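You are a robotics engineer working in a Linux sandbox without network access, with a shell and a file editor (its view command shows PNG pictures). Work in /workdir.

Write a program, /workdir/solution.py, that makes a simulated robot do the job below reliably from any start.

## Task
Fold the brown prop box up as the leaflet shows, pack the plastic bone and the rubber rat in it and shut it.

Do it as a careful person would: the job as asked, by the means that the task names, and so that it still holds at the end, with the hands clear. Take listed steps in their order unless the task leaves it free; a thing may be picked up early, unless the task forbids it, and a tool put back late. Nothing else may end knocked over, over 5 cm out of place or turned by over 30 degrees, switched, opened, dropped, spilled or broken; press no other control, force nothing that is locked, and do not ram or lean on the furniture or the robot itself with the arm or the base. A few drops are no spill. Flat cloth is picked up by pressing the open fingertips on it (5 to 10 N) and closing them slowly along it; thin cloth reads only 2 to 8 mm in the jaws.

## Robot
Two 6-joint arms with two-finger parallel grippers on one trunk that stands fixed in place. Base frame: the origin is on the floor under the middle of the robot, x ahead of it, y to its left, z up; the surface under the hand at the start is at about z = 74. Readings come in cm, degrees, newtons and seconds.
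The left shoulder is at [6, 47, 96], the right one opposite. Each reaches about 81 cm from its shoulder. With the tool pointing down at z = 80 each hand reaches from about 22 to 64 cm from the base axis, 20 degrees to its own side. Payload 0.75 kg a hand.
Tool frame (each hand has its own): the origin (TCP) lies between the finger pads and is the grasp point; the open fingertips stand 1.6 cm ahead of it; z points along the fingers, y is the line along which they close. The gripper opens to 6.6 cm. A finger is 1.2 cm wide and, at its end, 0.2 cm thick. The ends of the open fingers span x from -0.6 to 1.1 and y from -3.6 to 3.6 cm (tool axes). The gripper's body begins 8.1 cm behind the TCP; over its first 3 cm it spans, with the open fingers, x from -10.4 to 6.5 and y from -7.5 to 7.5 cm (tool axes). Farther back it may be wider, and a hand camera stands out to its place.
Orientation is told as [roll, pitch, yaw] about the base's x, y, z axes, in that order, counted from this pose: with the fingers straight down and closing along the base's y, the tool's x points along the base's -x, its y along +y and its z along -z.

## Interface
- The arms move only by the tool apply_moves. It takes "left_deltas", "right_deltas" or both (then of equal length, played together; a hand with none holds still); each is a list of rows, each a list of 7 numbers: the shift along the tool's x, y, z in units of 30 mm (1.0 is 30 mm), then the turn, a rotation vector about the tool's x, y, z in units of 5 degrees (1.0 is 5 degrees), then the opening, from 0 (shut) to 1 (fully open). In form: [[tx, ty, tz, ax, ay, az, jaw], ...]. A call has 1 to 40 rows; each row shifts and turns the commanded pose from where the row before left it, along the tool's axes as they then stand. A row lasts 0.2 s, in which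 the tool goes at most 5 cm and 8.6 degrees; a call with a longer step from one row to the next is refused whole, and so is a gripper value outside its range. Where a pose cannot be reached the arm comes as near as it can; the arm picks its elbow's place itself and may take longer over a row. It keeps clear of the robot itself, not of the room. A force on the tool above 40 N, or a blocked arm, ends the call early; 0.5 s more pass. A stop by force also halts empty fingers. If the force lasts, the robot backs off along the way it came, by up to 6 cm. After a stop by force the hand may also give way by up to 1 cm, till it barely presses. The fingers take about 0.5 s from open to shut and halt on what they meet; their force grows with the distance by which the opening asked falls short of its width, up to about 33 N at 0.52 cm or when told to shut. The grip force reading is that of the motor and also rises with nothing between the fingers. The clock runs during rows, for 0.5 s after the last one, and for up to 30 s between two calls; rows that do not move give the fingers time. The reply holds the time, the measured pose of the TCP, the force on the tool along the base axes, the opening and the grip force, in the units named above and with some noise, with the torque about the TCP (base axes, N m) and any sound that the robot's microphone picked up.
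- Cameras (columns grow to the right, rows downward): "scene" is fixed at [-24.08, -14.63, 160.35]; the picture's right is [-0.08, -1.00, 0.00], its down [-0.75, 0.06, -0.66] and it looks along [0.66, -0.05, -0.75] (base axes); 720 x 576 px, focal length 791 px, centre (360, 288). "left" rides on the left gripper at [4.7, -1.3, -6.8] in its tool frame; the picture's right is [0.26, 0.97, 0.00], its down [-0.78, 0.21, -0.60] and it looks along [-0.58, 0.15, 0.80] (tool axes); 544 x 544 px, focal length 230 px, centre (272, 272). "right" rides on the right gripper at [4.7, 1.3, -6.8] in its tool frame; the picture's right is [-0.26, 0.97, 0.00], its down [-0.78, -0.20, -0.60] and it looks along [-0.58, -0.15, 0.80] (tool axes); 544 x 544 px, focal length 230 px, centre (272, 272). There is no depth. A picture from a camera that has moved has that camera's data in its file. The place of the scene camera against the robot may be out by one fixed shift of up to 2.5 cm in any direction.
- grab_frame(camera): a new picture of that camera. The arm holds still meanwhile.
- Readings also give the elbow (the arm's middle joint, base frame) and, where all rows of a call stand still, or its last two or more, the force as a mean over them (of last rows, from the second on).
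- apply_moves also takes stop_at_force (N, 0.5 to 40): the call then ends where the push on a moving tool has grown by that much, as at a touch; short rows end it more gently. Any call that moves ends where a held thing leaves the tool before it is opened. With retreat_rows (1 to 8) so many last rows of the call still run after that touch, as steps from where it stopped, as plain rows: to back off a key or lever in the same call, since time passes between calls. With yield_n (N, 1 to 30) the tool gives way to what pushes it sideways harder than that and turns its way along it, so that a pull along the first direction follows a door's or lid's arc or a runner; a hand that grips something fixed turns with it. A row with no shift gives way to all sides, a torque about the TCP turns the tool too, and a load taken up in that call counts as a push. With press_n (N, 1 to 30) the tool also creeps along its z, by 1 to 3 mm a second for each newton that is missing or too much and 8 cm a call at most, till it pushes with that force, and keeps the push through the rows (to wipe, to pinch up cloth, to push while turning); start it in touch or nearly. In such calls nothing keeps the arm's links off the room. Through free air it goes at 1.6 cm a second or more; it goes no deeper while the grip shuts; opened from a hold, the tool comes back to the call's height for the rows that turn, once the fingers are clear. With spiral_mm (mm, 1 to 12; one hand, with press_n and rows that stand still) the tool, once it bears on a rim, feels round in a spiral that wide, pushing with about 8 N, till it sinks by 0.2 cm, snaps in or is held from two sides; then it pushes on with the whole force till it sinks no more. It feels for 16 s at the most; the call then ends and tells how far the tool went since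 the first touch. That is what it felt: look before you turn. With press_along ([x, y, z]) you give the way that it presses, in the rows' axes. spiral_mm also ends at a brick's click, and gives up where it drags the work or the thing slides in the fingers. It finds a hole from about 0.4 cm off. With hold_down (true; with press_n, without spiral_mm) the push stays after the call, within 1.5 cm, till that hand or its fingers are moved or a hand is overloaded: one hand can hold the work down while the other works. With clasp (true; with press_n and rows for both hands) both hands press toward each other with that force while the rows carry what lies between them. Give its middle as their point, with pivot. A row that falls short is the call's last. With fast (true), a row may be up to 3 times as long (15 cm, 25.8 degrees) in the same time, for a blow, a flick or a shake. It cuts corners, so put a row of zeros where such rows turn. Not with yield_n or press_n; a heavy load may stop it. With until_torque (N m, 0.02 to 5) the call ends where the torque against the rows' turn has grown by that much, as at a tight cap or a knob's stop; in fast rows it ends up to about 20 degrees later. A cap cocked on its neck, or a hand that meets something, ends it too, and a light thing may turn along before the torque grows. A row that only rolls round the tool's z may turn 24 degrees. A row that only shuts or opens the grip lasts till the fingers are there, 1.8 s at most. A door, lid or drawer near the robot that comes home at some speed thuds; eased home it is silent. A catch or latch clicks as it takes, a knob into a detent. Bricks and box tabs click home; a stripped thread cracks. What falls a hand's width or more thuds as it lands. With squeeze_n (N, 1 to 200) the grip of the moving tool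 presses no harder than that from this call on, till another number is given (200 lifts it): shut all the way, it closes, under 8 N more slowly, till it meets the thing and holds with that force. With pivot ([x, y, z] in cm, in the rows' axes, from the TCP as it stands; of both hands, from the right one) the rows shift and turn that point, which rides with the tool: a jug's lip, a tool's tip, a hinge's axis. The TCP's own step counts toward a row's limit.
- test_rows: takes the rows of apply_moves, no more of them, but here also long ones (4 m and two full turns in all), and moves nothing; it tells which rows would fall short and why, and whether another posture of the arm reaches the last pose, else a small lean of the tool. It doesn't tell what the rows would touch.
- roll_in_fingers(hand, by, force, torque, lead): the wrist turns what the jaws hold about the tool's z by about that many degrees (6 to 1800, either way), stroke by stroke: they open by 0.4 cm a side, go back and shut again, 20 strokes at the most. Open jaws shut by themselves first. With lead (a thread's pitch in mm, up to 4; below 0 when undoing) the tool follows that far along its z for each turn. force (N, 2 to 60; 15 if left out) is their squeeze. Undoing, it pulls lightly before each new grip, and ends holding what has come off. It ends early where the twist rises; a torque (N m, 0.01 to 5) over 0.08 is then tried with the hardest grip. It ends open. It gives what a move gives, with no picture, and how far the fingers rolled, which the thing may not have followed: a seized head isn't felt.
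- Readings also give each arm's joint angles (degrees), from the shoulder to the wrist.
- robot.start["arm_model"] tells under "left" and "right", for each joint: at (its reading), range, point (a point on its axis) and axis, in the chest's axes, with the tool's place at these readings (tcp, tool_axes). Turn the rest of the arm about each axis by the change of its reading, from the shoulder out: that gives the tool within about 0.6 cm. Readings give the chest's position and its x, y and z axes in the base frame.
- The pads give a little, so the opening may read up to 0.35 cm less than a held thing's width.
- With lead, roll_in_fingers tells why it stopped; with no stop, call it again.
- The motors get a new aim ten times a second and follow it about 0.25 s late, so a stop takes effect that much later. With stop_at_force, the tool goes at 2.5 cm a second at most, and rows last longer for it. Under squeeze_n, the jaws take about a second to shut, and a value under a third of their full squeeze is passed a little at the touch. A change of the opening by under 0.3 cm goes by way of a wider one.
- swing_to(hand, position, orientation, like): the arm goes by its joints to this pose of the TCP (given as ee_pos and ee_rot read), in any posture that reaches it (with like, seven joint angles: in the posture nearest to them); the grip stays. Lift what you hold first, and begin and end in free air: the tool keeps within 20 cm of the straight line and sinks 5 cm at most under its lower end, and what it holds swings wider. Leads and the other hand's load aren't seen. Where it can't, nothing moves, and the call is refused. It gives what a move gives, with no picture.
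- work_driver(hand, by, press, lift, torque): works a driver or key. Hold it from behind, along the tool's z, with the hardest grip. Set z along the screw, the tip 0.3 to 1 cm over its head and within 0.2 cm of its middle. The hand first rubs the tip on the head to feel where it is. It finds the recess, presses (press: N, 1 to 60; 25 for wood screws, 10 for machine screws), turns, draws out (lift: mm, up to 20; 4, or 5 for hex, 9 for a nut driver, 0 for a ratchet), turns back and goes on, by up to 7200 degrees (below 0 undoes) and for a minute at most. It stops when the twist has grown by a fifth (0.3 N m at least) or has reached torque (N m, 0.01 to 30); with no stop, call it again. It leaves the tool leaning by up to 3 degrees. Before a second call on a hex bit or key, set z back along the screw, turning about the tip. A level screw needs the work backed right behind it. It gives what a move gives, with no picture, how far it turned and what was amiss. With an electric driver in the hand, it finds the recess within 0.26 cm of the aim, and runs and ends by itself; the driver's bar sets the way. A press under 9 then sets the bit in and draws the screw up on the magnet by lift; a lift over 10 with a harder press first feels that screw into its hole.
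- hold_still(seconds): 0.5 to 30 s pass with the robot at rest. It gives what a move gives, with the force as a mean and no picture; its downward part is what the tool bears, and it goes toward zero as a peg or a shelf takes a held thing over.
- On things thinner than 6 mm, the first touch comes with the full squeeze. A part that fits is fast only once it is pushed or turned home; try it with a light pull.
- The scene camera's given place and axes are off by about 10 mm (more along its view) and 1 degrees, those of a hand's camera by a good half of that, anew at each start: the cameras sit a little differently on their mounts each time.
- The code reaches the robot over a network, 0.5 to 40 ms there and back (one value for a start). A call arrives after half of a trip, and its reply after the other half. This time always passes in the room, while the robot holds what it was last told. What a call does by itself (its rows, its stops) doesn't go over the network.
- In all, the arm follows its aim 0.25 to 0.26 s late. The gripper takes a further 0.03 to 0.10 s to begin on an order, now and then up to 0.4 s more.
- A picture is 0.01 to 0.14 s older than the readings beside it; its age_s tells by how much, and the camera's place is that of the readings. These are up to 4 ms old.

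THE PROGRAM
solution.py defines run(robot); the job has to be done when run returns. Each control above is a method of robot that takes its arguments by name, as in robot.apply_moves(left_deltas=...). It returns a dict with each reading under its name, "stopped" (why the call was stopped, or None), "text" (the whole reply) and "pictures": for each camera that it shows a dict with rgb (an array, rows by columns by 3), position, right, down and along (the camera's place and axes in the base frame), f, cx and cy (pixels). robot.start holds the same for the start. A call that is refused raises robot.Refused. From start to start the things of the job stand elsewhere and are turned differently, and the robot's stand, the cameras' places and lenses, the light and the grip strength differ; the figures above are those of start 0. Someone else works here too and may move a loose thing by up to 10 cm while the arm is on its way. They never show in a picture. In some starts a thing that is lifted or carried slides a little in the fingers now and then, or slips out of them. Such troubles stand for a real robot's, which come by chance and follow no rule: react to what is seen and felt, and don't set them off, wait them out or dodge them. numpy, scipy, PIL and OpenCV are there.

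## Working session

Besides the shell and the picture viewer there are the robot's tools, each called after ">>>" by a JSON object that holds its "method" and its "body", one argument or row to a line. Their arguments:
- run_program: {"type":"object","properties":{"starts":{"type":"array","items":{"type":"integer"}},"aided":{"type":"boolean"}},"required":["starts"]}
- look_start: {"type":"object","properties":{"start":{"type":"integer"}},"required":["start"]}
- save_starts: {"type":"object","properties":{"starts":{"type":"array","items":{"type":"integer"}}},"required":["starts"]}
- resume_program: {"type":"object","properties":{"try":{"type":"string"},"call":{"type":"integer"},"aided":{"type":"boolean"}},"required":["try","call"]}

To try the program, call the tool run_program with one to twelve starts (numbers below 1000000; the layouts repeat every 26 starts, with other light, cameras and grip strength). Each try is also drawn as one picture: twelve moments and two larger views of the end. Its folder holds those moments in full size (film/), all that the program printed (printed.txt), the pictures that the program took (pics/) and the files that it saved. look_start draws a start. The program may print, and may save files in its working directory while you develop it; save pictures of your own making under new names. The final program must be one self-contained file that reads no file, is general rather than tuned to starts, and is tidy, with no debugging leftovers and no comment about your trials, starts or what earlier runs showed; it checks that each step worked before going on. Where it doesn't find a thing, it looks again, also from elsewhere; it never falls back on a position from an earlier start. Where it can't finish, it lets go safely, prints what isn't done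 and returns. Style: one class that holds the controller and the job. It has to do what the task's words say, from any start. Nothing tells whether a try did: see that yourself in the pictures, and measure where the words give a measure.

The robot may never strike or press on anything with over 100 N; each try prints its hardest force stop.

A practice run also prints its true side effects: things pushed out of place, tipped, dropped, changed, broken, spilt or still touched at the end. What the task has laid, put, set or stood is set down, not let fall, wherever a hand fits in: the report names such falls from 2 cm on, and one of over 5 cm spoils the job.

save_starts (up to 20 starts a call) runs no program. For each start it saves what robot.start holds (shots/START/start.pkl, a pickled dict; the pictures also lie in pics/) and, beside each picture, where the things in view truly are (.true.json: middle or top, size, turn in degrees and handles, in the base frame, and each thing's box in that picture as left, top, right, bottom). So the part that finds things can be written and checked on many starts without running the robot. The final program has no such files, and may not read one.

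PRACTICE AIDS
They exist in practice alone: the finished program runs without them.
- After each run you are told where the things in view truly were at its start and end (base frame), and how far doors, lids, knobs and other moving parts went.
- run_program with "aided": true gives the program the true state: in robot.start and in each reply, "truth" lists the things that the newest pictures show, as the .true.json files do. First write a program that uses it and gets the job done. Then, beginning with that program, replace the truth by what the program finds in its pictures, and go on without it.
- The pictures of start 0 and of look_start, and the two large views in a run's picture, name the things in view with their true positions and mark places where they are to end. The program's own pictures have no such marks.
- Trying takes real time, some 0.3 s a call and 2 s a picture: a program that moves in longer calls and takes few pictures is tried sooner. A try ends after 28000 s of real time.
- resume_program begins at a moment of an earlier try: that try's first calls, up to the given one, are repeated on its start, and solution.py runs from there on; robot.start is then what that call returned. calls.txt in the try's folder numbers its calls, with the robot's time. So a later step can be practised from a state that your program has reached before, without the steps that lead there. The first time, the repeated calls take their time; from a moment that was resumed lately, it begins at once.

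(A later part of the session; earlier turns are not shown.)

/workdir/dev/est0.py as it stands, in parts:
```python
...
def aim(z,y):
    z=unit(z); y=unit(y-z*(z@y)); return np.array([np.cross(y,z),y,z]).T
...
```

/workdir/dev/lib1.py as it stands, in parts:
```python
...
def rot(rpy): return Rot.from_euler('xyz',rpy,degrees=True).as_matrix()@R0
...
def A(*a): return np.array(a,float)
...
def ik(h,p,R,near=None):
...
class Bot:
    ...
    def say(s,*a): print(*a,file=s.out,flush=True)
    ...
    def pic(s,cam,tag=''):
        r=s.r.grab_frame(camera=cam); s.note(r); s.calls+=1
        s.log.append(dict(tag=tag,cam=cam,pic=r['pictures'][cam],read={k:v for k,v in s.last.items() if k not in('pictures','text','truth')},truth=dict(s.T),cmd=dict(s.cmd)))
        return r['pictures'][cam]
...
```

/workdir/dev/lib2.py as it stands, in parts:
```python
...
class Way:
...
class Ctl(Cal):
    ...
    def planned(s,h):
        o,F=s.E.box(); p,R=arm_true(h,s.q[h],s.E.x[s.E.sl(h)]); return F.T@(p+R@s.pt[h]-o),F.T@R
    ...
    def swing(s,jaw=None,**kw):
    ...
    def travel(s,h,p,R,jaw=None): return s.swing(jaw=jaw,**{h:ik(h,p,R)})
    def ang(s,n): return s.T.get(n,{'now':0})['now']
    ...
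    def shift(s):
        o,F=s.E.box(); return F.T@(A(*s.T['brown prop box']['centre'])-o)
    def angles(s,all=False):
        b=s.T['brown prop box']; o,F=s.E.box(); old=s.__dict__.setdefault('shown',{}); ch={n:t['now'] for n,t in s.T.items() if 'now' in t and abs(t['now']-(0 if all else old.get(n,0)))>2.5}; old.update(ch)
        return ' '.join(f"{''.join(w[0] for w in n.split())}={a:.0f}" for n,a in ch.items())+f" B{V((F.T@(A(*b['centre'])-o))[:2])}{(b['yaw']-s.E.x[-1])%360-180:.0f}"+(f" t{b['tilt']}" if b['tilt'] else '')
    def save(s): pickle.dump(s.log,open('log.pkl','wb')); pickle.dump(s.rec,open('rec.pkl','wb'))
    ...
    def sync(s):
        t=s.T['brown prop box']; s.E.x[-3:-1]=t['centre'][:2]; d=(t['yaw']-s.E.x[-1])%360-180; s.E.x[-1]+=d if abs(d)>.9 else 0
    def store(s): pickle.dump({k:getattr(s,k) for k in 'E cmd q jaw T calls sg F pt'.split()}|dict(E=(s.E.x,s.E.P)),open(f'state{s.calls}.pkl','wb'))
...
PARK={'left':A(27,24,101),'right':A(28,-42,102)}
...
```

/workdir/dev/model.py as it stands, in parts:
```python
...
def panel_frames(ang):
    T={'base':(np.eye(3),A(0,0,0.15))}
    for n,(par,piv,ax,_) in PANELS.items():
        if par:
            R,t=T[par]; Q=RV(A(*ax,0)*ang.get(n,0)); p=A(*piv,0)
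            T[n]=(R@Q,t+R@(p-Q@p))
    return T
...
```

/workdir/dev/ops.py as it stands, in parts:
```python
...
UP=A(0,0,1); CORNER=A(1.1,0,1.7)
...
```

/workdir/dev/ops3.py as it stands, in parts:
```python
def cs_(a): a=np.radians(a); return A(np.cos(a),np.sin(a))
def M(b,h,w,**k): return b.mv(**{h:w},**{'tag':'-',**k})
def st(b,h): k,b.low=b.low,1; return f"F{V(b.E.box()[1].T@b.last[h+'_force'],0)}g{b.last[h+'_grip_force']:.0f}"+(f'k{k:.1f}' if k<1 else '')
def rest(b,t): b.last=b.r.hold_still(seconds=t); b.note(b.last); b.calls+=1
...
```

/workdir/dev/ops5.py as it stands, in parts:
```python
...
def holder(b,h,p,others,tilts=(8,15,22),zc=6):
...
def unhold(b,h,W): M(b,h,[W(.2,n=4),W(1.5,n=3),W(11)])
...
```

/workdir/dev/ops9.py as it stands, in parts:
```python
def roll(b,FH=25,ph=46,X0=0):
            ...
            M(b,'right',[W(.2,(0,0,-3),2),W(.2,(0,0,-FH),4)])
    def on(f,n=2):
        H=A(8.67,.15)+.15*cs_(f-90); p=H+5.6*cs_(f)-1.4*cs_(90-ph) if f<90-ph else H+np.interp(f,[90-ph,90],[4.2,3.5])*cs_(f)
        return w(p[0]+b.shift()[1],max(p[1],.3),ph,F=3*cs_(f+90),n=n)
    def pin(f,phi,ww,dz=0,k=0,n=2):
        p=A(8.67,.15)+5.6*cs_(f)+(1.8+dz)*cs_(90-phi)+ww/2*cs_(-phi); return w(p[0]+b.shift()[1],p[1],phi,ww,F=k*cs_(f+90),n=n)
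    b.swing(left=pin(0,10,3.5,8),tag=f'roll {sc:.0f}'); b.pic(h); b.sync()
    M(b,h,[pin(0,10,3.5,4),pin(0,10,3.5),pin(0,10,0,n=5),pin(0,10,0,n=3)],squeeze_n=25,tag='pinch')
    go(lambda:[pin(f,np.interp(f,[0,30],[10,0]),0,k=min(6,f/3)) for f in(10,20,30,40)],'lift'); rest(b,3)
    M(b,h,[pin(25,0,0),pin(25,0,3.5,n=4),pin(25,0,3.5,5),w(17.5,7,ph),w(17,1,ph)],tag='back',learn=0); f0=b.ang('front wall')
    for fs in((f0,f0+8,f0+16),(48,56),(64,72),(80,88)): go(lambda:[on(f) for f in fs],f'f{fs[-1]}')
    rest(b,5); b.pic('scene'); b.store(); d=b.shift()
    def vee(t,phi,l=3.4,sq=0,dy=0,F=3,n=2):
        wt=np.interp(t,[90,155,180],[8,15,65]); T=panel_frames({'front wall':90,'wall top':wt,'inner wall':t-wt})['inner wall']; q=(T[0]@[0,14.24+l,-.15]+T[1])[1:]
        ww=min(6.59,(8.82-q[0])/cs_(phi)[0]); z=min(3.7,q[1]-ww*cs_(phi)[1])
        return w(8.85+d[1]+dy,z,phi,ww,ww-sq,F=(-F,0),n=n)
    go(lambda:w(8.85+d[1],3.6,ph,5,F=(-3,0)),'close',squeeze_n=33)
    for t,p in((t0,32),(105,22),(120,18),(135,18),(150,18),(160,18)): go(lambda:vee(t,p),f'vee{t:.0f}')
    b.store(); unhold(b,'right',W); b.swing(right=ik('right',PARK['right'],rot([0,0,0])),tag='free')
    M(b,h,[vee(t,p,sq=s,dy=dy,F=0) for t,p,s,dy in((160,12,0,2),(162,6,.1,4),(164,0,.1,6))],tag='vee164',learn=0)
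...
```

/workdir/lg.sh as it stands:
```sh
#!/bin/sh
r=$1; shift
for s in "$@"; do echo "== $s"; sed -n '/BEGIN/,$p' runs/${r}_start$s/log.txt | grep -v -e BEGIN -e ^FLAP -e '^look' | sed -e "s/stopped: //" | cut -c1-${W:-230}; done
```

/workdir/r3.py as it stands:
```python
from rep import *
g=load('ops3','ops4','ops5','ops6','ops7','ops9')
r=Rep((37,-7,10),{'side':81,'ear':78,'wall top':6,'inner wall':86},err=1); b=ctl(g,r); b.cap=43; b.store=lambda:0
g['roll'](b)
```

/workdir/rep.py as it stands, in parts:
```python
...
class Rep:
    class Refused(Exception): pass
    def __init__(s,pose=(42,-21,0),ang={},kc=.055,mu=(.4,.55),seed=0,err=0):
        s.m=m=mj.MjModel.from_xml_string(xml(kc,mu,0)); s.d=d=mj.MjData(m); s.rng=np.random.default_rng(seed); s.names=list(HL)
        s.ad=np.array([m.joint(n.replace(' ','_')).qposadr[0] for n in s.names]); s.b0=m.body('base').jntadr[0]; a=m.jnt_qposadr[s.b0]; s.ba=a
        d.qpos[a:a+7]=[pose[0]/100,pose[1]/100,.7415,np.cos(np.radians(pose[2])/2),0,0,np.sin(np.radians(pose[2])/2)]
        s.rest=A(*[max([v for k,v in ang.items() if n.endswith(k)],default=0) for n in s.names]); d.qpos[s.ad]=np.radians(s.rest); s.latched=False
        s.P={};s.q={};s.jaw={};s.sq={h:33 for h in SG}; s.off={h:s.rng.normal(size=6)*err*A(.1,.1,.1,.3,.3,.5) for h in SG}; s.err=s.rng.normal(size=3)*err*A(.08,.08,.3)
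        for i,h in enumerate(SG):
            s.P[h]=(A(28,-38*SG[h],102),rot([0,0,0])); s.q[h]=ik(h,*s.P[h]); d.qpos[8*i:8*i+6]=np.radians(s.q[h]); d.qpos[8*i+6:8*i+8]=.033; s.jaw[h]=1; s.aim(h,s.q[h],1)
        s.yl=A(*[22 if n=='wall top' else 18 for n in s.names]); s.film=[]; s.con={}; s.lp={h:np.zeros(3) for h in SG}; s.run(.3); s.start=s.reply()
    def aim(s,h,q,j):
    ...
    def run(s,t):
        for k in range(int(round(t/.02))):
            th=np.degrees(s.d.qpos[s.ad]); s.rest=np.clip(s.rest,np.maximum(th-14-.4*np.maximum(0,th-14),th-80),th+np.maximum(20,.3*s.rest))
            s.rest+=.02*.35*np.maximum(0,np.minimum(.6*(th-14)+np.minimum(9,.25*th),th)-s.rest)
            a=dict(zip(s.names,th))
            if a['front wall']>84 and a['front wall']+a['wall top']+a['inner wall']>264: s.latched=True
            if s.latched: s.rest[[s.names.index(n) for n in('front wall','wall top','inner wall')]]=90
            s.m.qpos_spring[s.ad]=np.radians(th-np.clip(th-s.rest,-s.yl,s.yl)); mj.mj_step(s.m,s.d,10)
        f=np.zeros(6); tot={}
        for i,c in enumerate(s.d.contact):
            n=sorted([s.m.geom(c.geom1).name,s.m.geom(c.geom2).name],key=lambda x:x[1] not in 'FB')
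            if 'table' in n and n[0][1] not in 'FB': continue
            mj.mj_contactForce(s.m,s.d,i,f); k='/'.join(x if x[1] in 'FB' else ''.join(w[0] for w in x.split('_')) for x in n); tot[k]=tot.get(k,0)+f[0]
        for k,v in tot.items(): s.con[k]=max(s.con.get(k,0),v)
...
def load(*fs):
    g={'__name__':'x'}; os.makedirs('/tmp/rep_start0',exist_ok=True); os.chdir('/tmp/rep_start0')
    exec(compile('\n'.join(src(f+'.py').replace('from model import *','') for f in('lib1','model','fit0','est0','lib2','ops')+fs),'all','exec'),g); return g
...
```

>>> {"method": "resume_program", "body": {
  "try": "027_start15",
  "call": 285,
  "aided": true
}}

```text
start 15: the program ran to its end; ended at 1058 s after 35 calls; force stops 0; side effects: none; picture: runs/030_start15/film.png
truly, at the start (base frame, cm): brown prop box middle [40.5, -20.6, 74.1], turned 171.0 degrees; plastic bone middle [35.2, 7.5, 75.2], turned -18.0 degrees; brown prop box inside top [40.4, -20.7, 74.3], turned 171.0 degrees; rubber rat middle [54.8, 8.9, 75.3], turned -136.0 degrees; brown prop box right side middle [30.0, -18.8, 74.1], turned to 0.0 degrees (shut 90.0, open 0.0); brown prop box right front ear middle [31.8, -7.7, 74.1], turned to -0.0 degrees (shut 90.0, open 0.0); brown prop box front wall middle [42.3, -9.6, 74.1], turned to -0.0 degrees (shut 90.0, open 0.0); brown prop box wall top middle [42.7, -6.8, 74.1], turned to -0.0 degrees (shut 90.0, open 0.0); brown prop box right back ear middle [28.2, -29.8, 74.1], turned to 0.0 degrees (shut 90.0, open 0.0); brown prop box inner wall middle [43.2, -4.1, 74.1], turned to 0.0 degrees (shut 90.0, open 0.0); brown prop box back wall middle [38.6, -31.5, 74.1], turned to -0.0 degrees (shut 90.0, open 0.0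); brown prop box left side middle [50.9, -22.3, 74.1], turned to 0.0 degrees (shut 90.0, open 0.0); brown prop box left front ear middle [52.8, -11.2, 74.1], turned to -0.0 degrees (shut 90.0, open 0.0); brown prop box left back ear middle [49.1, -33.2, 74.1], turned to 0.0 degrees (shut 90.0, open 0.0); brown prop box right lid wing middle [27.4, -40.8, 74.1], turned to 0.0 degrees (shut 90.0, open 0.0); brown prop box lid middle [36.9, -42.0, 74.1], turned to 0.0 degrees (shut 90.0, open 0.0)
truly, at the end (base frame, cm): brown prop box middle [36.1, -1.4, 74.1], turned -170.0 degrees; plastic bone middle [55.0, -14.5, 75.2], turned -92.0 degrees; brown prop box inside top [36.1, -1.6, 74.3], turned -170.0 degrees; rubber rat middle [54.8, 8.9, 75.3], turned -136.0 degrees; brown prop box wall top middle [34.1, 10.2, 78.3], turned to 20.0 degrees (shut 90.0, open 0.0); brown prop box inner wall middle [34.4, 8.2, 79.7], turned to 83.2 degrees (shut 90.0, open 0.0); brown prop box right front ear middle [29.3, 6.2, 76.8], turned to 84.4 degrees (shut 90.0, open 0.0); brown prop box front wall middle [34.3, 8.6, 76.1], turned to 51.6 degrees (shut 90.0, open 0.0); brown prop box left front ear middle [40.0, 8.0, 76.8], turned to 83.9 degrees (shut 90.0, open 0.0); brown prop box lid flap middle [41.5, -32.8, 74.2], turned to 0.1 degrees (shut 90.0, open 0.0); brown prop box right lid wing middle [30.3, -24.8, 74.2], turned to 0.1 degrees (shut 90.0, open 0.0); brown prop box lid middle [39.7, -22.8, 74.2], turned to -0.1 degrees (shut 90.0, open 0.0); brown prop box right side middle [27.9, -2.8, 76.6], turned to 86.3 degrees (shut 90.0, open 0.0); brown prop box left side middle [44.3, 0.0, 76.6], turned to 85.6 degrees (shut 90.0, open 0.0); brown prop box right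 back ear middle [32.0, -11.2, 76.8], turned to 76.6 degrees (shut 90.0, open 0.0); brown prop box left lid wing middle [49.3, -21.5, 74.2], turned to 0.2 degrees (shut 90.0, open 0.0)
truly, parts that move: brown prop box right side turns from 90 (shut) to 0 (open) degrees: 0 at the start, 0 to 87.5 on the way, 86.3 at the end; brown prop box right front ear turns from 90 (shut) to 0 (open) degrees: -0 at the start, -0 to 91.2 on the way, 84.4 at the end; brown prop box front wall turns from 90 (shut) to 0 (open) degrees: -0 at the start, -0 to 90.7 on the way, 51.6 at the end; brown prop box wall top turns from 90 (shut) to 0 (open) degrees: -0 at the start, -0 to 20 on the way, 20 at the end; brown prop box right back ear turns from 90 (shut) to 0 (open) degrees: 0 at the start, 0 to 76.7 on the way, 76.6 at the end; brown prop box inner wall turns from 90 (shut) to 0 (open) degrees: 0 at the start, 0 to 127.2 on the way, 83.2 at the end; brown prop box back wall turns from 90 (shut) to 0 (open) degrees: -0 at the start, -1.6 to 0.2 on the way, 0.1 at the end; brown prop box left side turns from 90 (shut) to 0 (open) degrees: 0 at the start, 0 to 87.5 on the way, 85.6 at the end
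```

```bash
cd /workdir; W=200 ./lg.sh 030 15
```

```text
== 15
holder 2.0
#288 hold r (0.0,-4.1,0.2) e(0.0,-0.1,0.0) F(-8,-5,27) w0.0 | rs=80 rfe=77 wt=6 rbe=77 iw=84 ls=85 lfe=78 lbe=78 B(0.0,0.1)0 
#289 roll 5 l (0.1,15.9,9.9) e(0.1,0.0,0.1) F(-6,13,3) w3.5 |  B(0.0,0.0)0 
#291 pinch l (0.1,14.4,2.2) e(0.1,-0.1,0.2) F(-5,10,5) w0.2 | iw=76 B(0.0,0.0)0 
#292 lift l (0.1,12.5,6.0) e(0.1,-0.5,0.5) F(-5,20,-2) w0.2 | fw=43 iw=43 B(0.0,0.0)0 
#294 back l (-0.2,14.7,3.4) e(-0.2,0.0,0.0) F(-4,8,8) w6.6 | fw=21 iw=66 B(0.0,0.0)0 
#295 f36.6 l (0.0,9.8,5.1) e(0.0,-0.2,0.3) F(1,3,-10) w6.6 | fw=39 B(0.0,0.0)0 
#296 f56 l (0.0,8.8,5.9) e(0.0,0.0,0.1) F(-4,15,5) w6.6 | rfe=80 fw=54 ls=81 lfe=82 B(0.0,0.0)0 
#297 f72 l (0.0,7.7,6.3) e(0.0,0.0,0.3) F(-6,15,7) w6.6 | rfe=84 fw=70 lfe=85 B(0.0,0.0)0 
#298 f88 l (0.0,6.7,6.1) e(0.0,0.0,0.1) F(-5,16,7) w6.6 | rfe=88 fw=83 lfe=88 B(0.0,0.0)0 
#301 close l (-0.3,7.1,5.6) e(-0.3,0.0,0.2) F(0,-1,6) w5.0 |  B(0.0,0.0)0 
#302 vee90 l (-0.3,6.9,5.0) e(-0.3,-0.2,0.2) F(-7,16,4) w4.3 | fw=88 iw=79 B(0.0,0.0)0 
#303 vee105 l (-0.3,6.8,4.5) e(-0.3,-0.3,0.3) F(-6,17,3) w3.9 | iw=89 B(0.0,0.0)0 
#304 vee120 l (-0.3,6.8,4.4) e(-0.3,-0.4,0.8) F(-8,22,9) w3.5 | rfe=91 iw=95 lfe=92 B(0.0,0.0)0 
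#305 vee135 l (-0.2,7.0,4.2) e(-0.2,-0.5,1.2) F(-3,6,15) w3.2 | iw=102 B(0.0,-0.1)0 
#306 vee150 l (-0.2,7.1,4.1) e(-0.2,-0.7,1.7) F(-3,9,20) w2.7 | iw=107 B(0.0,-0.1)0 
#307 vee160 l (-0.2,7.3,4.0) e(-0.2,-0.7,1.8) F(-1,3,18) w2.3 | iw=112 B(0.0,-0.1)0 
#309 free r (-14.8,-32.2,25.9) e(0.0,0.1,-0.3) F(12,1,2) w0.0 | rs=84 iw=121 ls=84 B(0.1,-0.4)0 
#310 vee164 l (0.1,13.0,4.0) e(0.1,-1.1,1.6) F(-3,4,12) w1.7 |  B(0.3,5.1)-1 
#311 vee170 l (0.2,13.1,3.8) e(0.2,-1.0,1.7) F(-3,0,14) w1.5 | iw=126 B(0.3,5.2)-1 t2 
F(-3,0,14)g18 4.3 126.5 90.4
#312 vee175 l (0.2,13.2,3.9) e(0.2,-1.1,1.8) F(-1,-6,19) w1.3 |  B(0.3,5.2)-1 t1 
F(-1,-6,19)g32 4.3 127.2 90.5
#313 vee180 l (0.2,13.3,3.9) e(0.1,-1.1,1.9) F(2,-11,9) w1.2 |  B(0.2,5.3)-1 t2 
F(2,-11,9)g33 4.3 126.8 90.5
#314 vee180 l (0.2,13.3,3.9) e(0.2,-1.1,1.9) F(2,-12,9) w1.1 |  B(0.2,5.3)-1 t1 
F(2,-12,9)g33 4.3 126.3 90.5
#316 open l (0.0,14.4,9.2) e(0.0,0.1,0.2) F(0,0,-8) w4.0 | rfe=84 fw=52 iw=83 lfe=84 B(0.1,5.9)-1 
rs=86 rfe=84 fw=52 wt=20 rbe=77 iw=83 ls=86 lfe=84 lbe=78 B(0.1,5.9)-1
#318  r (-15.1,-32.3,25.8) e(-0.2,-0.1,-0.3) F(6,-1,-2) w0.0 |  B(0.1,5.9)-1 
#319  l (-4.5,32.5,25.2) e(-0.2,0.1,-0.2) F(5,-9,0) w4.0 |  B(0.1,5.9)-1 
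```

```bash
cd /workdir; ls runs/030_start15/*.pkl; cat > dev/e22.py <<'EOF'
def run(robot):
    b=Ctl(robot); b.load('/workdir/runs/030_start15/state315.pkl'); b.say('BEGIN'); b.cap=43; h='left'
    b.pic(h); b.sync()
    def w(y,z,ww,cmd=None,F=(0,0),n=None,X=0): return Way(A(X,y-ww/2,z),aim(-UP,A(0,1,0)),F=(0,*F),jaw=np.clip((ww if cmd is None else cmd)/6.59,0,1),pt=A(.25,0,1.65),n=n)
    try:
        M(b,h,[w(8.82,3.5,2.2,n=4),w(8.82,2.5,2.5,F=(0,-3),n=3),w(8.82,1.2,2.7,F=(0,-4),n=4)],tag='lower',learn=0); b.pic(h); b.say(b.angles(True))
        for ww,c in((2,2),(1.6,1.6),(1.3,1.2),(1,.6),(1,0)):
            M(b,h,w(8.82,1.2,ww,c,F=(0,-4),n=4),squeeze_n=60,tag=f'w{c}',learn=0); b.pic(h); b.say(st(b,h),b.angles(True))
        rest(b,3); b.store()
        M(b,h,[w(9.3,1.2,2,n=4),w(10.3,1.5,4,n=4),w(10.3,9,4)],tag='open'); b.pic('left'); b.say(b.angles(True))
    except RuntimeError as e: b.say(e)
    b.travel('left',PARK['left'],rot([0,0,-90])); b.pic('scene'); b.say(b.angles(True)); b.store(); b.save()
EOF
./mk.sh dev/ops3.py dev/ops4.py dev/ops5.py dev/ops6.py dev/ops7.py dev/ops9.py dev/e22.py
```

```text
runs/030_start15/log.pkl
runs/030_start15/rec.pkl
runs/030_start15/state300.pkl
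runs/030_start15/state307.pkl
runs/030_start15/state315.pkl
runs/030_start15/state320.pkl
```

>>> {"method": "resume_program", "body": {
  "try": "030_start15",
  "call": 315,
  "aided": true
}}

```text
start 15: the program ran to its end; ended at 1073 s after 18 calls; force stops 0; side effects: none; picture: runs/031_start15/film.png
truly, at the start (base frame, cm): brown prop box middle [40.5, -20.6, 74.1], turned 171.0 degrees; plastic bone middle [35.2, 7.5, 75.2], turned -18.0 degrees; brown prop box inside top [40.4, -20.7, 74.3], turned 171.0 degrees; rubber rat middle [54.8, 8.9, 75.3], turned -136.0 degrees; brown prop box right side middle [30.0, -18.8, 74.1], turned to 0.0 degrees (shut 90.0, open 0.0); brown prop box right front ear middle [31.8, -7.7, 74.1], turned to -0.0 degrees (shut 90.0, open 0.0); brown prop box front wall middle [42.3, -9.6, 74.1], turned to -0.0 degrees (shut 90.0, open 0.0); brown prop box wall top middle [42.7, -6.8, 74.1], turned to -0.0 degrees (shut 90.0, open 0.0); brown prop box right back ear middle [28.2, -29.8, 74.1], turned to 0.0 degrees (shut 90.0, open 0.0); brown prop box inner wall middle [43.2, -4.1, 74.1], turned to 0.0 degrees (shut 90.0, open 0.0); brown prop box back wall middle [38.6, -31.5, 74.1], turned to -0.0 degrees (shut 90.0, open 0.0); brown prop box left side middle [50.9, -22.3, 74.1], turned to 0.0 degrees (shut 90.0, open 0.0); brown prop box left front ear middle [52.8, -11.2, 74.1], turned to -0.0 degrees (shut 90.0, open 0.0); brown prop box left back ear middle [49.1, -33.2, 74.1], turned to 0.0 degrees (shut 90.0, open 0.0); brown prop box right lid wing middle [27.4, -40.8, 74.1], turned to 0.0 degrees (shut 90.0, open 0.0); brown prop box lid middle [36.9, -42.0, 74.1], turned to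 0.0 degrees (shut 90.0, open 0.0)
truly, at the end (base frame, cm): brown prop box middle [34.1, 6.7, 74.2], turned 166.0 degrees; plastic bone middle [55.0, -14.5, 75.2], turned -92.0 degrees; rubber rat middle [54.8, 8.9, 75.3], turned -136.0 degrees; brown prop box inner wall middle [36.4, 16.1, 79.5], turned to 83.2 degrees (shut 90.0, open 0.0); brown prop box wall top middle [36.9, 18.2, 78.3], turned to 25.6 degrees (shut 90.0, open 0.0); brown prop box right front ear middle [30.9, 16.4, 76.8], turned to 84.2 degrees (shut 90.0, open 0.0); brown prop box front wall middle [36.6, 16.7, 76.1], turned to 51.0 degrees (shut 90.0, open 0.0); brown prop box right side middle [26.1, 8.7, 76.6], turned to 86.2 degrees (shut 90.0, open 0.0); brown prop box left front ear middle [41.5, 13.8, 76.8], turned to 83.7 degrees (shut 90.0, open 0.0); brown prop box left side middle [42.2, 4.7, 76.6], turned to 85.5 degrees (shut 90.0, open 0.0); brown prop box right back ear middle [26.5, -0.6, 76.8], turned to 76.5 degrees (shut 90.0, open 0.0); brown prop box left back ear middle [37.5, -3.3, 76.8], turned to 77.6 degrees (shut 90.0, open 0.0); brown prop box back wall middle [31.5, -4.1, 74.2], turned to -0.0 degrees (shut 90.0, open 0.0); brown prop box lid flap middle [26.6, -24.2, 74.2], turned to 0.7 degrees (shut 90.0, open 0.0); brown prop box lid middle [29.0, -14.4, 74.1], turned to 0.0 degrees (shut 90.0, open 0.0); brown prop box right lid wing middle [19.6, -12.4, 74.2], turned to 0.3 degrees (shut 90.0, open 0.0)
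truly, parts that move: brown prop box right side turns from 90 (shut) to 0 (open) degrees: 0 at the start, 0 to 88.5 on the way, 86.2 at the end; brown prop box right front ear turns from 90 (shut) to 0 (open) degrees: -0 at the start, -0 to 91.2 on the way, 84.2 at the end; brown prop box front wall turns from 90 (shut) to 0 (open) degrees: -0 at the start, -0 to 90.7 on the way, 51 at the end; brown prop box wall top turns from 90 (shut) to 0 (open) degrees: -0 at the start, -0 to 58.5 on the way, 25.6 at the end; brown prop box right back ear turns from 90 (shut) to 0 (open) degrees: 0 at the start, 0 to 76.7 on the way, 76.5 at the end; brown prop box inner wall turns from 90 (shut) to 0 (open) degrees: 0 at the start, 0 to 127.2 on the way, 83.2 at the end; brown prop box back wall turns from 90 (shut) to 0 (open) degrees: -0 at the start, -2.3 to 0.2 on the way, -0 at the end; brown prop box left side turns from 90 (shut) to 0 (open) degrees: 0 at the start, 0 to 88.5 on the way, 85.5 at the end
```

```bash
cd /workdir; W=200 ./lg.sh 031 15; ls runs/031_start15/pics | grep png
```

```text
== 15
#317 lower l (0.0,7.6,0.9) e(0.0,0.2,-0.3) F(-4,9,5) w2.8 | rs=88 rfe=90 fw=90 wt=26 rbe=77 iw=126 ls=88 lfe=90 lbe=78 B(0.2,0.4)-1 
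rs=88 rfe=90 fw=90 wt=26 rbe=77 iw=126 ls=88 lfe=90 lbe=78 B(0.2,0.4)-1
#319 w2 l (-0.1,8.2,0.9) e(-0.1,0.4,-0.3) F(5,-14,-8) w2.1 | wt=34 B(0.0,0.6)-1 t2 
F(5,-14,-8)g7 rs=88 rfe=90 fw=90 wt=34 rbe=77 iw=127 ls=88 lfe=90 lbe=78 B(0.0,0.6)-1 t2
#321 w1.6 l (-0.1,8.3,0.9) e(0.0,0.3,-0.3) F(4,-13,-7) w1.7 | wt=42 B(0.1,0.5)-1 t1 
F(4,-13,-7)g7 rs=88 rfe=90 fw=90 wt=42 rbe=77 iw=125 ls=88 lfe=90 lbe=78 B(0.1,0.5)-1 t1
#323 w1.2 l (0.0,8.5,0.9) e(0.0,0.4,-0.3) F(7,-18,-9) w1.3 | wt=49 B(0.1,0.6)-1 
F(7,-18,-9)g7 rs=88 rfe=90 fw=90 wt=50 rbe=77 iw=124 ls=88 lfe=90 lbe=78 B(0.1,0.6)-1
#325 w0.6 l (-0.1,8.6,0.9) e(-0.1,0.3,-0.3) F(7,-18,-8) w0.8 | wt=58 B(0.1,0.5)-1 
F(7,-18,-8)g13 rs=88 rfe=90 fw=91 wt=58 rbe=77 iw=121 ls=88 lfe=90 lbe=78 B(0.1,0.5)-1
#327 w0 l (-0.1,8.7,0.9) e(-0.1,0.4,-0.3) F(4,-11,-7) w0.8 |  B(0.1,0.5)-1 
F(4,-11,-7)g33 rs=88 rfe=90 fw=90 wt=58 rbe=77 iw=121 ls=88 lfe=90 lbe=78 B(0.1,0.5)-1
#330 open l (0.1,8.4,9.0) e(0.1,0.1,0.0) F(0,-1,-10) w4.1 | fw=83 wt=32 iw=98 B(0.2,1.9)-1 t6 
rs=88 rfe=89 fw=83 wt=32 rbe=77 iw=98 ls=88 lfe=90 lbe=78 B(0.2,1.9)-1 t6
#332  l (-1.8,17.7,19.9) e(3.2,-9.4,-5.5) F(-6,12,-1) w3.9 | rfe=84 fw=51 wt=26 iw=83 ls=86 B(-0.8,8.9)-24 stopped in row 12 (left): the held thing left the tool
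rs=86 rfe=84 fw=51 wt=26 rbe=76 iw=83 ls=86 lfe=84 lbe=78 B(-0.8,8.9)-24
375_left.png
377_left.png
379_left.png
381_left.png
383_left.png
385_left.png
387_left.png
390_left.png
392_scene.png
```

```bash
cd /workdir; ls runs/031_start15/*.pkl; cat > dev/e22.py <<'EOF'
def run(robot):
    b=Ctl(robot); b.load('/workdir/runs/030_start15/state315.pkl'); b.say('BEGIN'); b.cap=43; h='left'
    b.pic(h); b.sync()
    def w(y,z,ww,cmd=None,F=(0,0),n=None,X=3.5): return Way(A(X,y-ww/2,z),aim(-UP,A(0,1,0)),F=(0,*F),jaw=np.clip((ww if cmd is None else cmd)/6.59,0,1),pt=A(.25,0,1.65),n=n)
    try:
        M(b,h,[w(8.82,3.5,2.2,n=4,X=0),w(8.82,2.5,2.5,F=(0,-3),n=3,X=0),w(8.82,1.2,2.7,F=(0,-4),n=4,X=0)],tag='lower',learn=0)
        M(b,h,[w(8.82,1.2,2.7,F=(0,-4),n=6,X=1.5)],tag='along',learn=0); b.pic(h); b.sync()
        M(b,h,[w(8.82,1.2,1.5,F=(0,-3),n=4,X=1.5),w(8.82,1.2,1,F=(0,-3),n=4,X=1.5)],squeeze_n=60,tag='pinch',learn=0); b.pic(h); b.sync(); b.say(st(b,h),b.angles(True))
        W=holder(b,'right',(-6,8.2,5.5),[w(8.82,1.2,1,X=1.5)],tilts=(15,22,30,38),zc=7.5)
        b.swing(right=W(7),tag='over'); b.pic('right'); M(b,'right',W(1.2),tag='near'); b.store()
        for F in(3,10,16,22,28,34):
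            r=M(b,'right',W(.2,(0,0,-F),3),tag=f'press{F}',learn=0); b.pic('right'); b.say(st(b,'right'),b.ang('wall top'),b.ang('inner wall'),b.ang('front wall'))
            if 'click' in r['text']: break
        M(b,'right',[W(.2,n=4),W(1.5,n=3),W(7)],tag='up'); b.pic('right'); b.say(b.angles(True)); b.travel('right',PARK['right'],rot([0,0,0])); b.store()
        M(b,h,[w(9.3,1.2,2,n=4,X=1.5),w(10.3,1.5,4,n=4,X=1.5),w(10.3,9,4,X=1.5)],tag='open'); b.pic('left'); b.say(b.angles(True))
    except RuntimeError as e: b.say(e)
    b.pic('scene'); b.say(b.angles(True)); b.store(); b.save()
EOF
./mk.sh dev/ops3.py dev/ops4.py dev/ops5.py dev/ops6.py dev/ops7.py dev/ops9.py dev/e22.py
```

```text
runs/031_start15/log.pkl
runs/031_start15/rec.pkl
runs/031_start15/state329.pkl
runs/031_start15/state333.pkl
```

>>> {"method": "resume_program", "body": {
  "try": "030_start15",
  "call": 315,
  "aided": true
}}

```text
start 15: the program ran to its end; ended at 1077 s after 27 calls; force stops 0; side effects: prop box front is still touched; prop box inner is still touched; picture: runs/032_start15/film.png
truly, at the start (base frame, cm): brown prop box middle [40.5, -20.6, 74.1], turned 171.0 degrees; plastic bone middle [35.2, 7.5, 75.2], turned -18.0 degrees; brown prop box inside top [40.4, -20.7, 74.3], turned 171.0 degrees; rubber rat middle [54.8, 8.9, 75.3], turned -136.0 degrees; brown prop box right side middle [30.0, -18.8, 74.1], turned to 0.0 degrees (shut 90.0, open 0.0); brown prop box right front ear middle [31.8, -7.7, 74.1], turned to -0.0 degrees (shut 90.0, open 0.0); brown prop box front wall middle [42.3, -9.6, 74.1], turned to -0.0 degrees (shut 90.0, open 0.0); brown prop box wall top middle [42.7, -6.8, 74.1], turned to -0.0 degrees (shut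 90.0, open 0.0); brown prop box right back ear middle [28.2, -29.8, 74.1], turned to 0.0 degrees (shut 90.0, open 0.0); brown prop box inner wall middle [43.2, -4.1, 74.1], turned to 0.0 degrees (shut 90.0, open 0.0); brown prop box back wall middle [38.6, -31.5, 74.1], turned to -0.0 degrees (shut 90.0, open 0.0); brown prop box left side middle [50.9, -22.3, 74.1], turned to 0.0 degrees (shut 90.0, open 0.0); brown prop box left front ear middle [52.8, -11.2, 74.1], turned to -0.0 degrees (shut 90.0, open 0.0); brown prop box left back ear middle [49.1, -33.2, 74.1], turned to 0.0 degrees (shut 90.0, open 0.0); brown prop box right lid wing middle [27.4, -40.8, 74.1], turned to 0.0 degrees (shut 90.0, open 0.0); brown prop box lid middle [36.9, -42.0, 74.1], turned to 0.0 degrees (shut 90.0, open 0.0)
truly, at the end (base frame, cm): brown prop box middle [40.4, 1.6, 80.6], turned -176.0 degrees; plastic bone middle [55.4, -14.5, 75.2], turned -87.0 degrees; brown prop box inside top [40.4, 1.4, 80.7], turned -176.0 degrees; rubber rat middle [54.8, 8.9, 75.3], turned -136.0 degrees; brown prop box inner wall middle [40.0, 8.0, 85.5], turned to 98.8 degrees (shut 90.0, open 0.0); brown prop box front wall middle [39.8, 10.2, 84.0], turned to 82.8 degrees (shut 90.0, open 0.0); brown prop box wall top middle [39.8, 10.1, 86.7], turned to 30.7 degrees (shut 90.0, open 0.0); brown prop box right side middle [32.3, 0.7, 83.1], turned to 88.1 degrees (shut 90.0, open 0.0); brown prop box left side middle [48.7, 1.9, 83.0], turned to 88.1 degrees (shut 90.0, open 0.0); brown prop box left back ear middle [46.6, -7.1, 82.2], turned to 77.7 degrees (shut 90.0, open 0.0); brown prop box right back ear middle [35.6, -8.0, 82.2], turned to 76.6 degrees (shut 90.0, open 0.0);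 brown prop box back wall middle [41.2, -9.5, 79.4], turned to -1.7 degrees (shut 90.0, open 0.0); brown prop box lid middle [42.0, -19.9, 77.8], turned to -0.7 degrees (shut 90.0, open 0.0); brown prop box right lid wing middle [32.4, -21.0, 77.8], turned to 0.1 degrees (shut 90.0, open 0.0); brown prop box left lid wing middle [51.6, -19.5, 77.7], turned to 0.2 degrees (shut 90.0, open 0.0); brown prop box lid flap middle [42.7, -29.9, 76.3], turned to 0.1 degrees (shut 90.0, open 0.0)
truly, parts that move: brown prop box right side turns from 90 (shut) to 0 (open) degrees: 0 at the start, 0 to 88.3 on the way, 88.1 at the end; brown prop box right front ear turns from 90 (shut) to 0 (open) degrees: -0 at the start, -0 to 90 on the way, 89 at the end; brown prop box front wall turns from 90 (shut) to 0 (open) degrees: -0 at the start, -0 to 90.6 on the way, 82.8 at the end; brown prop box wall top turns from 90 (shut) to 0 (open) degrees: -0 at the start, -0 to 55.6 on the way, 30.7 at the end; brown prop box right back ear turns from 90 (shut) to 0 (open) degrees: 0 at the start, 0 to 76.6 on the way, 76.6 at the end; brown prop box inner wall turns from 90 (shut) to 0 (open) degrees: 0 at the start, 0 to 126.1 on the way, 98.8 at the end; brown prop box back wall turns from 90 (shut) to 0 (open) degrees: -0 at the start, -2.6 to -0 on the way, -1.7 at the end; brown prop box left side turns from 90 (shut) to 0 (open) degrees: 0 at the start, 0 to 88.3 on the way, 88.1 at the end
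```

```bash
cd /workdir; W=200 ./lg.sh 032 15; ls runs/032_start15/pics | grep png
```

```text
== 15
#317 lower l (0.0,7.6,0.9) e(0.0,0.2,-0.3) F(-4,9,5) w2.8 | rs=88 rfe=90 fw=90 wt=26 rbe=77 iw=126 ls=88 lfe=90 lbe=78 B(0.2,0.4)-1 
#318 along l (1.3,7.8,0.9) e(-0.2,0.3,-0.3) F(-9,17,3) w2.7 |  B(1.3,0.5)-2 
#320 pinch l (1.5,8.5,0.9) e(0.0,0.2,-0.3) F(10,-18,-2) w1.2 | wt=49 bw=-3 B(1.5,0.5)-2 t2 
F(10,-17,-2)g12 rs=88 rfe=90 fw=91 wt=50 rbe=77 iw=124 bw=-3 ls=88 lfe=90 lbe=78 B(0.0,0.0)0 t2
holder 1.7
#322 over r (-3.5,3.8,14.0) e(2.4,-4.4,1.5) F(-7,-14,2) w0.0 | wt=55 iw=121 B(0.1,0.0)0 t1 right OUT: row 19 (row 19: the arm would meet the other arm; short by 1.1 cm and 2.0 degre
#324 near r (-3.5,3.9,14.0) e(2.3,-4.4,7.3) F(-7,-15,2) w0.0 |  B(0.1,0.0)0 t1 right OUT: row 1 (row 1: the arm would meet the other arm; short by 0.8 cm and 1.0 degrees
#325 press3 r (-3.5,3.9,14.0) e(2.3,-4.3,8.3) F(-6,-13,2) w0.0 |  B(0.1,0.0)0 t1 right OUT: row 1 (row 1: the arm would meet the other arm; short by 0.8 cm and 1.0 degrees
F(-6,-13,2)g26 55.3 121.1 90.5
#327 press10 r (-3.5,3.9,14.1) e(2.3,-4.3,8.3) F(-6,-12,2) w0.0 |  B(0.1,0.1)0 t1 right OUT: row 1 (row 1: the arm would meet the other arm; short by 0.9 cm and 1.0 degrees
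F(-6,-12,2)g26 55.4 121.0 90.5
#329 press16 r (-3.4,3.9,14.1) e(2.3,-4.3,8.3) F(-7,-12,3) w0.0 |  B(0.1,0.1)0 t1 right OUT: row 1 (row 1: the arm would meet the other arm; short by 0.8 cm and 1.0 degrees
F(-7,-12,3)g26 55.4 121.0 90.5
#331 press22 r (-3.4,4.0,14.1) e(2.3,-4.2,8.3) F(-7,-10,2) w0.0 |  B(0.1,0.1)0 t1 right OUT: row 1 (row 1: the arm would meet the other arm; short by 0.8 cm and 1.0 degrees
F(-7,-10,2)g26 55.4 121.0 90.5
#333 press28 r (-3.4,4.0,14.1) e(2.3,-4.2,8.3) F(-5,-10,3) w0.0 |  B(0.1,0.1)0 t2 right OUT: row 1 (row 1: the arm would meet the other arm; short by 0.8 cm and 1.0 degrees
F(-5,-10,3)g26k0.8 55.4 121.0 90.5
#335 press34 r (-3.4,4.0,14.1) e(2.3,-4.2,8.4) F(-5,-9,2) w0.0 |  B(0.1,0.1)0 t2 right OUT: row 1 (row 1: the arm would meet the other arm; short by 0.8 cm and 1.0 degrees
F(-5,-9,2)g25k0.7 55.5 121.0 90.5
#337 up r (-3.4,4.0,14.1) e(2.4,-4.2,1.6) F(-4,-8,2) w0.0 |  B(0.1,0.1)0 t2 right OUT: row 1 (row 1: the arm would meet the other arm; short by 0.8 cm and 1.0 degrees
rs=88 rfe=90 fw=90 wt=56 rbe=77 iw=121 ls=88 lfe=90 lbe=78 B(0.1,0.1)0 t2
#339  r (-14.9,-39.5,25.6) e(0.2,0.3,-0.5) F(11,2,3) w0.0 |  B(0.2,0.0)0 t2 
#340 open l (1.6,8.4,9.0) e(0.1,0.1,0.0) F(0,-2,-9) w4.2 | fw=83 wt=31 iw=99 B(1.6,1.9)-2 t6 
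rs=88 rfe=89 fw=83 wt=31 rbe=77 iw=99 ls=88 lfe=90 lbe=78 B(1.6,1.9)-2 t6
rs=88 rfe=89 fw=83 wt=31 rbe=77 iw=99 ls=88 lfe=90 lbe=78 B(1.6,1.9)-2 t6
376_left.png
379_left.png
381_left.png
383_right.png
386_right.png
388_right.png
390_right.png
392_right.png
394_right.png
396_right.png
398_right.png
401_left.png
402_scene.png
```

```bash
cd /workdir; python3 - <<'EOF'
s=open('dev/ops9.py').read()
a=s.index("    rest(b,5); b.pic('scene')")
s=s[:a]+'''    rest(b,5); b.pic('scene'); b.store(); tuck(b,W,FH)
def tuck(b,W=None,FH=25,pics=False):
    h='left'; d=b.shift()
    def w(y,z,phi,w=6.59,cmd=None,F=(0,0),n=None):
        c=A(0,-cs_(phi)[0],cs_(phi)[1]); up=A(0,cs_(phi)[1],cs_(phi)[0])
        return Way(A(0,y,z)+c*w/2,aim(-up,-c),F=(0,*F),jaw=np.clip((w if cmd is None else cmd)/6.59,0,1),pt=A(.25,0,1.65),n=n)
    def vee(t,a,phi,Fz,dy=0,sq=0,Fy=3):
        wt=np.clip(t-85,8,90); T=panel_frames({'front wall':90,'wall top':wt,'inner wall':t-wt})['inner wall']; q=(T[0]@[0,14.24+a,-.15]+T[1])[1:]
        ww=(8.82-q[0])/cs_(phi)[0]; return w(8.85+d[1]+dy,q[1]-ww*cs_(phi)[1],phi,ww,ww-sq,F=(-Fy,-Fz),n=3)
    def show(): b.pic(h); b.say('   ',st(b,h),*[b.ang(n) for n in('front wall','wall top','inner wall')])
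    M(b,h,w(8.85+d[1],3.6,46,4.9,F=(-3,0)),tag='close',squeeze_n=40,learn=0)
    for a in((75,2.3,44,0),(90,2.3,36,7),(105,2.6,28,8),(120,3,22,8),(135,3.4,18,7),(150,3.8,16,6),(162,4.1,15,6)): M(b,h,vee(*a),tag=f'vee{a[0]}',learn=0); show()
    b.store()
    if W: unhold(b,'right',W)
    else: p,R=b.planned('right'); M(b,'right',[Way(p,R,n=4),Way(p+UP*1.5,R,n=3),Way(p+UP*11,R)])
    b.swing(right=ik('right',PARK['right'],rot([0,0,0])),tag='free')
    M(b,h,[vee(162,4.1,p,2,dy,Fy=0) for p,dy in((12,1.5),(6,3),(0,5))],tag='level',learn=0); show()
    for t,s in((170,0),(176,0),(180,.1),(180,1)): M(b,h,vee(t,4.1,0,3,5,s,0),tag=f'vee{t}',learn=0); show()
    b.store(); y=13.85+d[1]; M(b,h,[w(y,1,0,1,0,n=3),w(y+1.5,1,0,4,n=4),w(y+1.5,1,0,4,n=3)],tag='open'); show(); M(b,h,w(y+1.5,9,0,4)); b.pic('left'); b.say(b.angles(True))
'''
s=s.replace("for f in(10,20,30,40)],'lift')","for f in(10,20,30)],'lift')")
open('dev/ops9.py','w').write(s)
s=open('rep.py').read()
s=s.replace("s.yl=A(*[22 if n=='wall top' else 18 for n in s.names])","s.yl=A(*[yl for n in s.names])").replace("kc=.055,mu","kc=.1,yl=9.5,mu").replace("a['front wall']+a['wall top']+a['inner wall']>264","a['wall top']>75 and a['front wall']+a['wall top']+a['inner wall']>264")
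open('rep.py','w').write(s)
EOF
sed -i "s/'inner wall':86/'inner wall':66/" r3.py; python3 r3.py | cut -c1-200 | tail -32
```

```text
#11 f56 l (0.1,8.9,5.7) e(0.1,0.2,-0.1) F(-10,21,10) w6.6 | fw=52 B(0.0,0.0)0  {lF1/wt:4 rF1/b:15 rF-1/b:16 lF1/fw:4}
#12 f72 l (0.2,7.8,6.1) e(0.2,0.2,0.1) F(-11,23,12) w6.6 | lfe=84 rfe=84 fw=68 B(0.0,0.0)0  {lF1/fw:5 rF1/b:14 rF-1/b:15 lfe/fw:1 rfe/fw:1}
#13 f88 l (0.3,6.7,6.2) e(0.3,0.1,0.2) F(-10,24,14) w6.6 | lfe=88 rfe=88 fw=85 B(0.0,0.0)0  {lF1/fw:5 rF1/b:15 rF-1/b:16 lfe/fw:1 rfe/fw:1}
#16 close l (0.3,7.2,5.5) e(0.3,0.2,0.1) F(-2,6,14) w4.9 |  B(0.0,-0.1)0  {lF1/fw:5 rF1/b:15 rF-1/b:16 lfe/fw:1 rfe/fw:1 lF-1/iw:1}
#17 vee75 l (0.3,7.7,5.4) e(0.3,0.1,0.1) F(2,2,-13) w3.4 | wt=9 B(0.0,-0.1)0  {lF1/fw:4 lF-1/iw:2 rF1/b:15 rF-1/b:16 lfe/fw:1 rfe/fw:1}
    F(2,2,-13)g2 86.6 8.8 68.5 {}
#19 vee90 l (0.3,7.5,5.1) e(0.3,0.0,0.1) F(-9,21,17) w3.2 | fw=88 wt=14 iw=74 B(0.0,-0.1)0  {lF1/fw:4 lF-1/iw:5 rF1/b:15 rF-1/b:16 lfe/fw:1 rfe/fw:1}
    F(-9,21,17)g2 88.0 14.4 74.0 {}
#21 vee105 l (0.2,7.4,4.3) e(0.2,0.1,0.0) F(-10,23,16) w3.4 | wt=32 B(0.0,-0.1)0  {lF-1/iw:6 rF1/b:14 rF-1/b:16 lfe/fw:1 rfe/fw:1 lfe/wt:1 rfe/wt:1 lfe/iw:2 rfe/iw:2 lF1/fw:2}
    F(-10,23,16)g3 87.1 32.0 75.1 {}
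#23 vee120 l (0.1,7.2,3.6) e(0.1,0.0,0.0) F(-9,24,17) w3.5 | iw=87 B(0.0,-0.1)0  {lF1/fw:4 lF-1/iw:6 rF1/b:15 rF-1/b:16 lfe/fw:1 lfe/wt:4 lfe/iw:6 rfe/fw:1 rfe/wt:4 rfe/iw:6}
    F(-9,24,17)g2 87.6 33.3 86.8 {}
#25 vee135 l (0.1,7.1,2.9) e(0.1,0.0,0.2) F(-9,25,17) w3.4 | ls=84 rs=84 iw=98 B(0.0,-0.1)0  {lF1/fw:6 lF-1/iw:6 rF1/b:15 rF-1/b:16 lfe/fw:1 lfe/wt:6 lfe/iw:8 rfe/fw:1 rfe/wt:6 rfe/iw:8}
    F(-9,25,17)g3 88.3 33.9 98.5 {}
#27 vee150 l (0.2,7.3,2.1) e(0.2,-0.1,0.4) F(-10,25,18) w3.0 | wt=40 iw=106 B(0.0,-0.1)0  {lF1/fw:8 lF-1/iw:7 rF1/b:15 rF-1/b:16 lfe/fw:1 lfe/wt:11 lfe/iw:13 rfe/fw:1 rfe/wt:11 rfe/iw:13 lFmax:38}
    F(-10,25,18)g4 88.7 39.5 106.2 {}
#29 vee162 l (0.1,7.5,1.3) e(0.1,-0.1,0.2) F(-9,23,16) w2.4 | ls=87 rs=87 wt=50 iw=110 B(0.0,-0.1)0  {lF1/fw:8 lF-1/iw:6 rF1/b:15 rF-1/b:16 lfe/fw:2 lfe/wt:14 lfe/iw:13 rfe/fw:2 rfe/wt:14 rfe/iw:13}
    F(-9,23,16)g3 88.9 49.9 109.5 {}
#32 free r (-14.2,-33.2,26.1) e(0.0,-0.1,-0.2) F(23,2,2) w0.0 | wt=53 B(-0.1,-0.1)-0  {lF1/fw:3 lF-1/iw:4 rF1/b:15 rF-1/b:16 lfe/fw:2 lfe/wt:6 lfe/iw:6 rfe/fw:2 rfe/wt:6 rfe/iw:6 rFmax:39}
#33 level l (0.0,12.8,1.1) e(0.0,0.2,-0.2) F(-12,25,9) w2.3 |  B(-0.1,5.2)-1  {lF1/fw:4 lF-1/iw:4 lfe/fw:2 lfe/wt:3 lfe/iw:4 rfe/fw:2 rfe/wt:3 rfe/iw:4}
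    F(-12,25,9)g4 89.0 50.7 110.1 {}
#35 vee170 l (0.0,13.1,0.9) e(0.0,0.2,-0.2) F(11,-25,-9) w1.8 | wt=50 iw=118 B(-0.1,5.2)-1  {lF1/fw:6 lF-1/iw:6 lfe/fw:2 lfe/wt:8 lfe/iw:12 rfe/fw:2 rfe/wt:8 rfe/iw:10}
    F(11,-25,-9)g5 89.7 49.7 117.9 {}
#37 vee176 l (0.0,13.3,0.8) e(0.0,0.2,-0.2) F(11,-25,-9) w1.3 | wt=53 B(-0.1,5.1)-1  {lF1/fw:5 lF-1/iw:5 lfe/wt:9 lfe/iw:9 rfe/wt:9 rfe/iw:9}
    F(11,-25,-9)g4 90.1 53.4 120.1 {}
#39 vee180 l (0.0,13.4,0.8) e(0.0,0.2,-0.2) F(11,-25,-9) w0.9 | wt=57 iw=122 B(-0.1,5.1)-1  {lF1/fw:4 lF-1/iw:5 lfe/wt:7 lfe/iw:7 rfe/wt:7 rfe/iw:7 lfe/fw:1 rfe/fw:1}
    F(11,-25,-9)g4 90.4 57.3 121.5 {}
#41 vee180 l (0.1,13.3,0.9) e(0.1,0.0,0.0) F(9,-19,-8) w0.4 | ls=81 rs=81 lfe=99 rfe=99 fw=85 wt=41 iw=141 B(0.1,4.7)-1 t2  {lF1/fw:47 lF-1/iw:29 lfe/fw:1 lfe/wt:48 lfe/iw:49 rfe/fw:1 rfe/wt:48 rfe/iw
    F(9,-19,-8)g25 85.1 41.1 141.4 {}
#43 open l (0.1,13.4,1.2) e(0.1,0.1,0.2) F(2,-4,-9) w4.0 | lfe=90 rfe=90 fw=47 iw=134 B(0.1,3.2)-1  {lF1/fw:64 lF1/wt:10 lF-1/iw:33 lfe/iw:12 rfe/iw:12 fw/iw:34 lF1/b:64 lF-1/b:11 lF-1/fw:5}
    F(2,-4,-9)g0 47.3 39.4 134.0 {}
ls=82 rs=82 lfe=90 rfe=90 lbe=78 rbe=78 fw=47 wt=39 iw=134 B(0.1,3.0)-1 {lfe/iw:5 rfe/iw:5}
```

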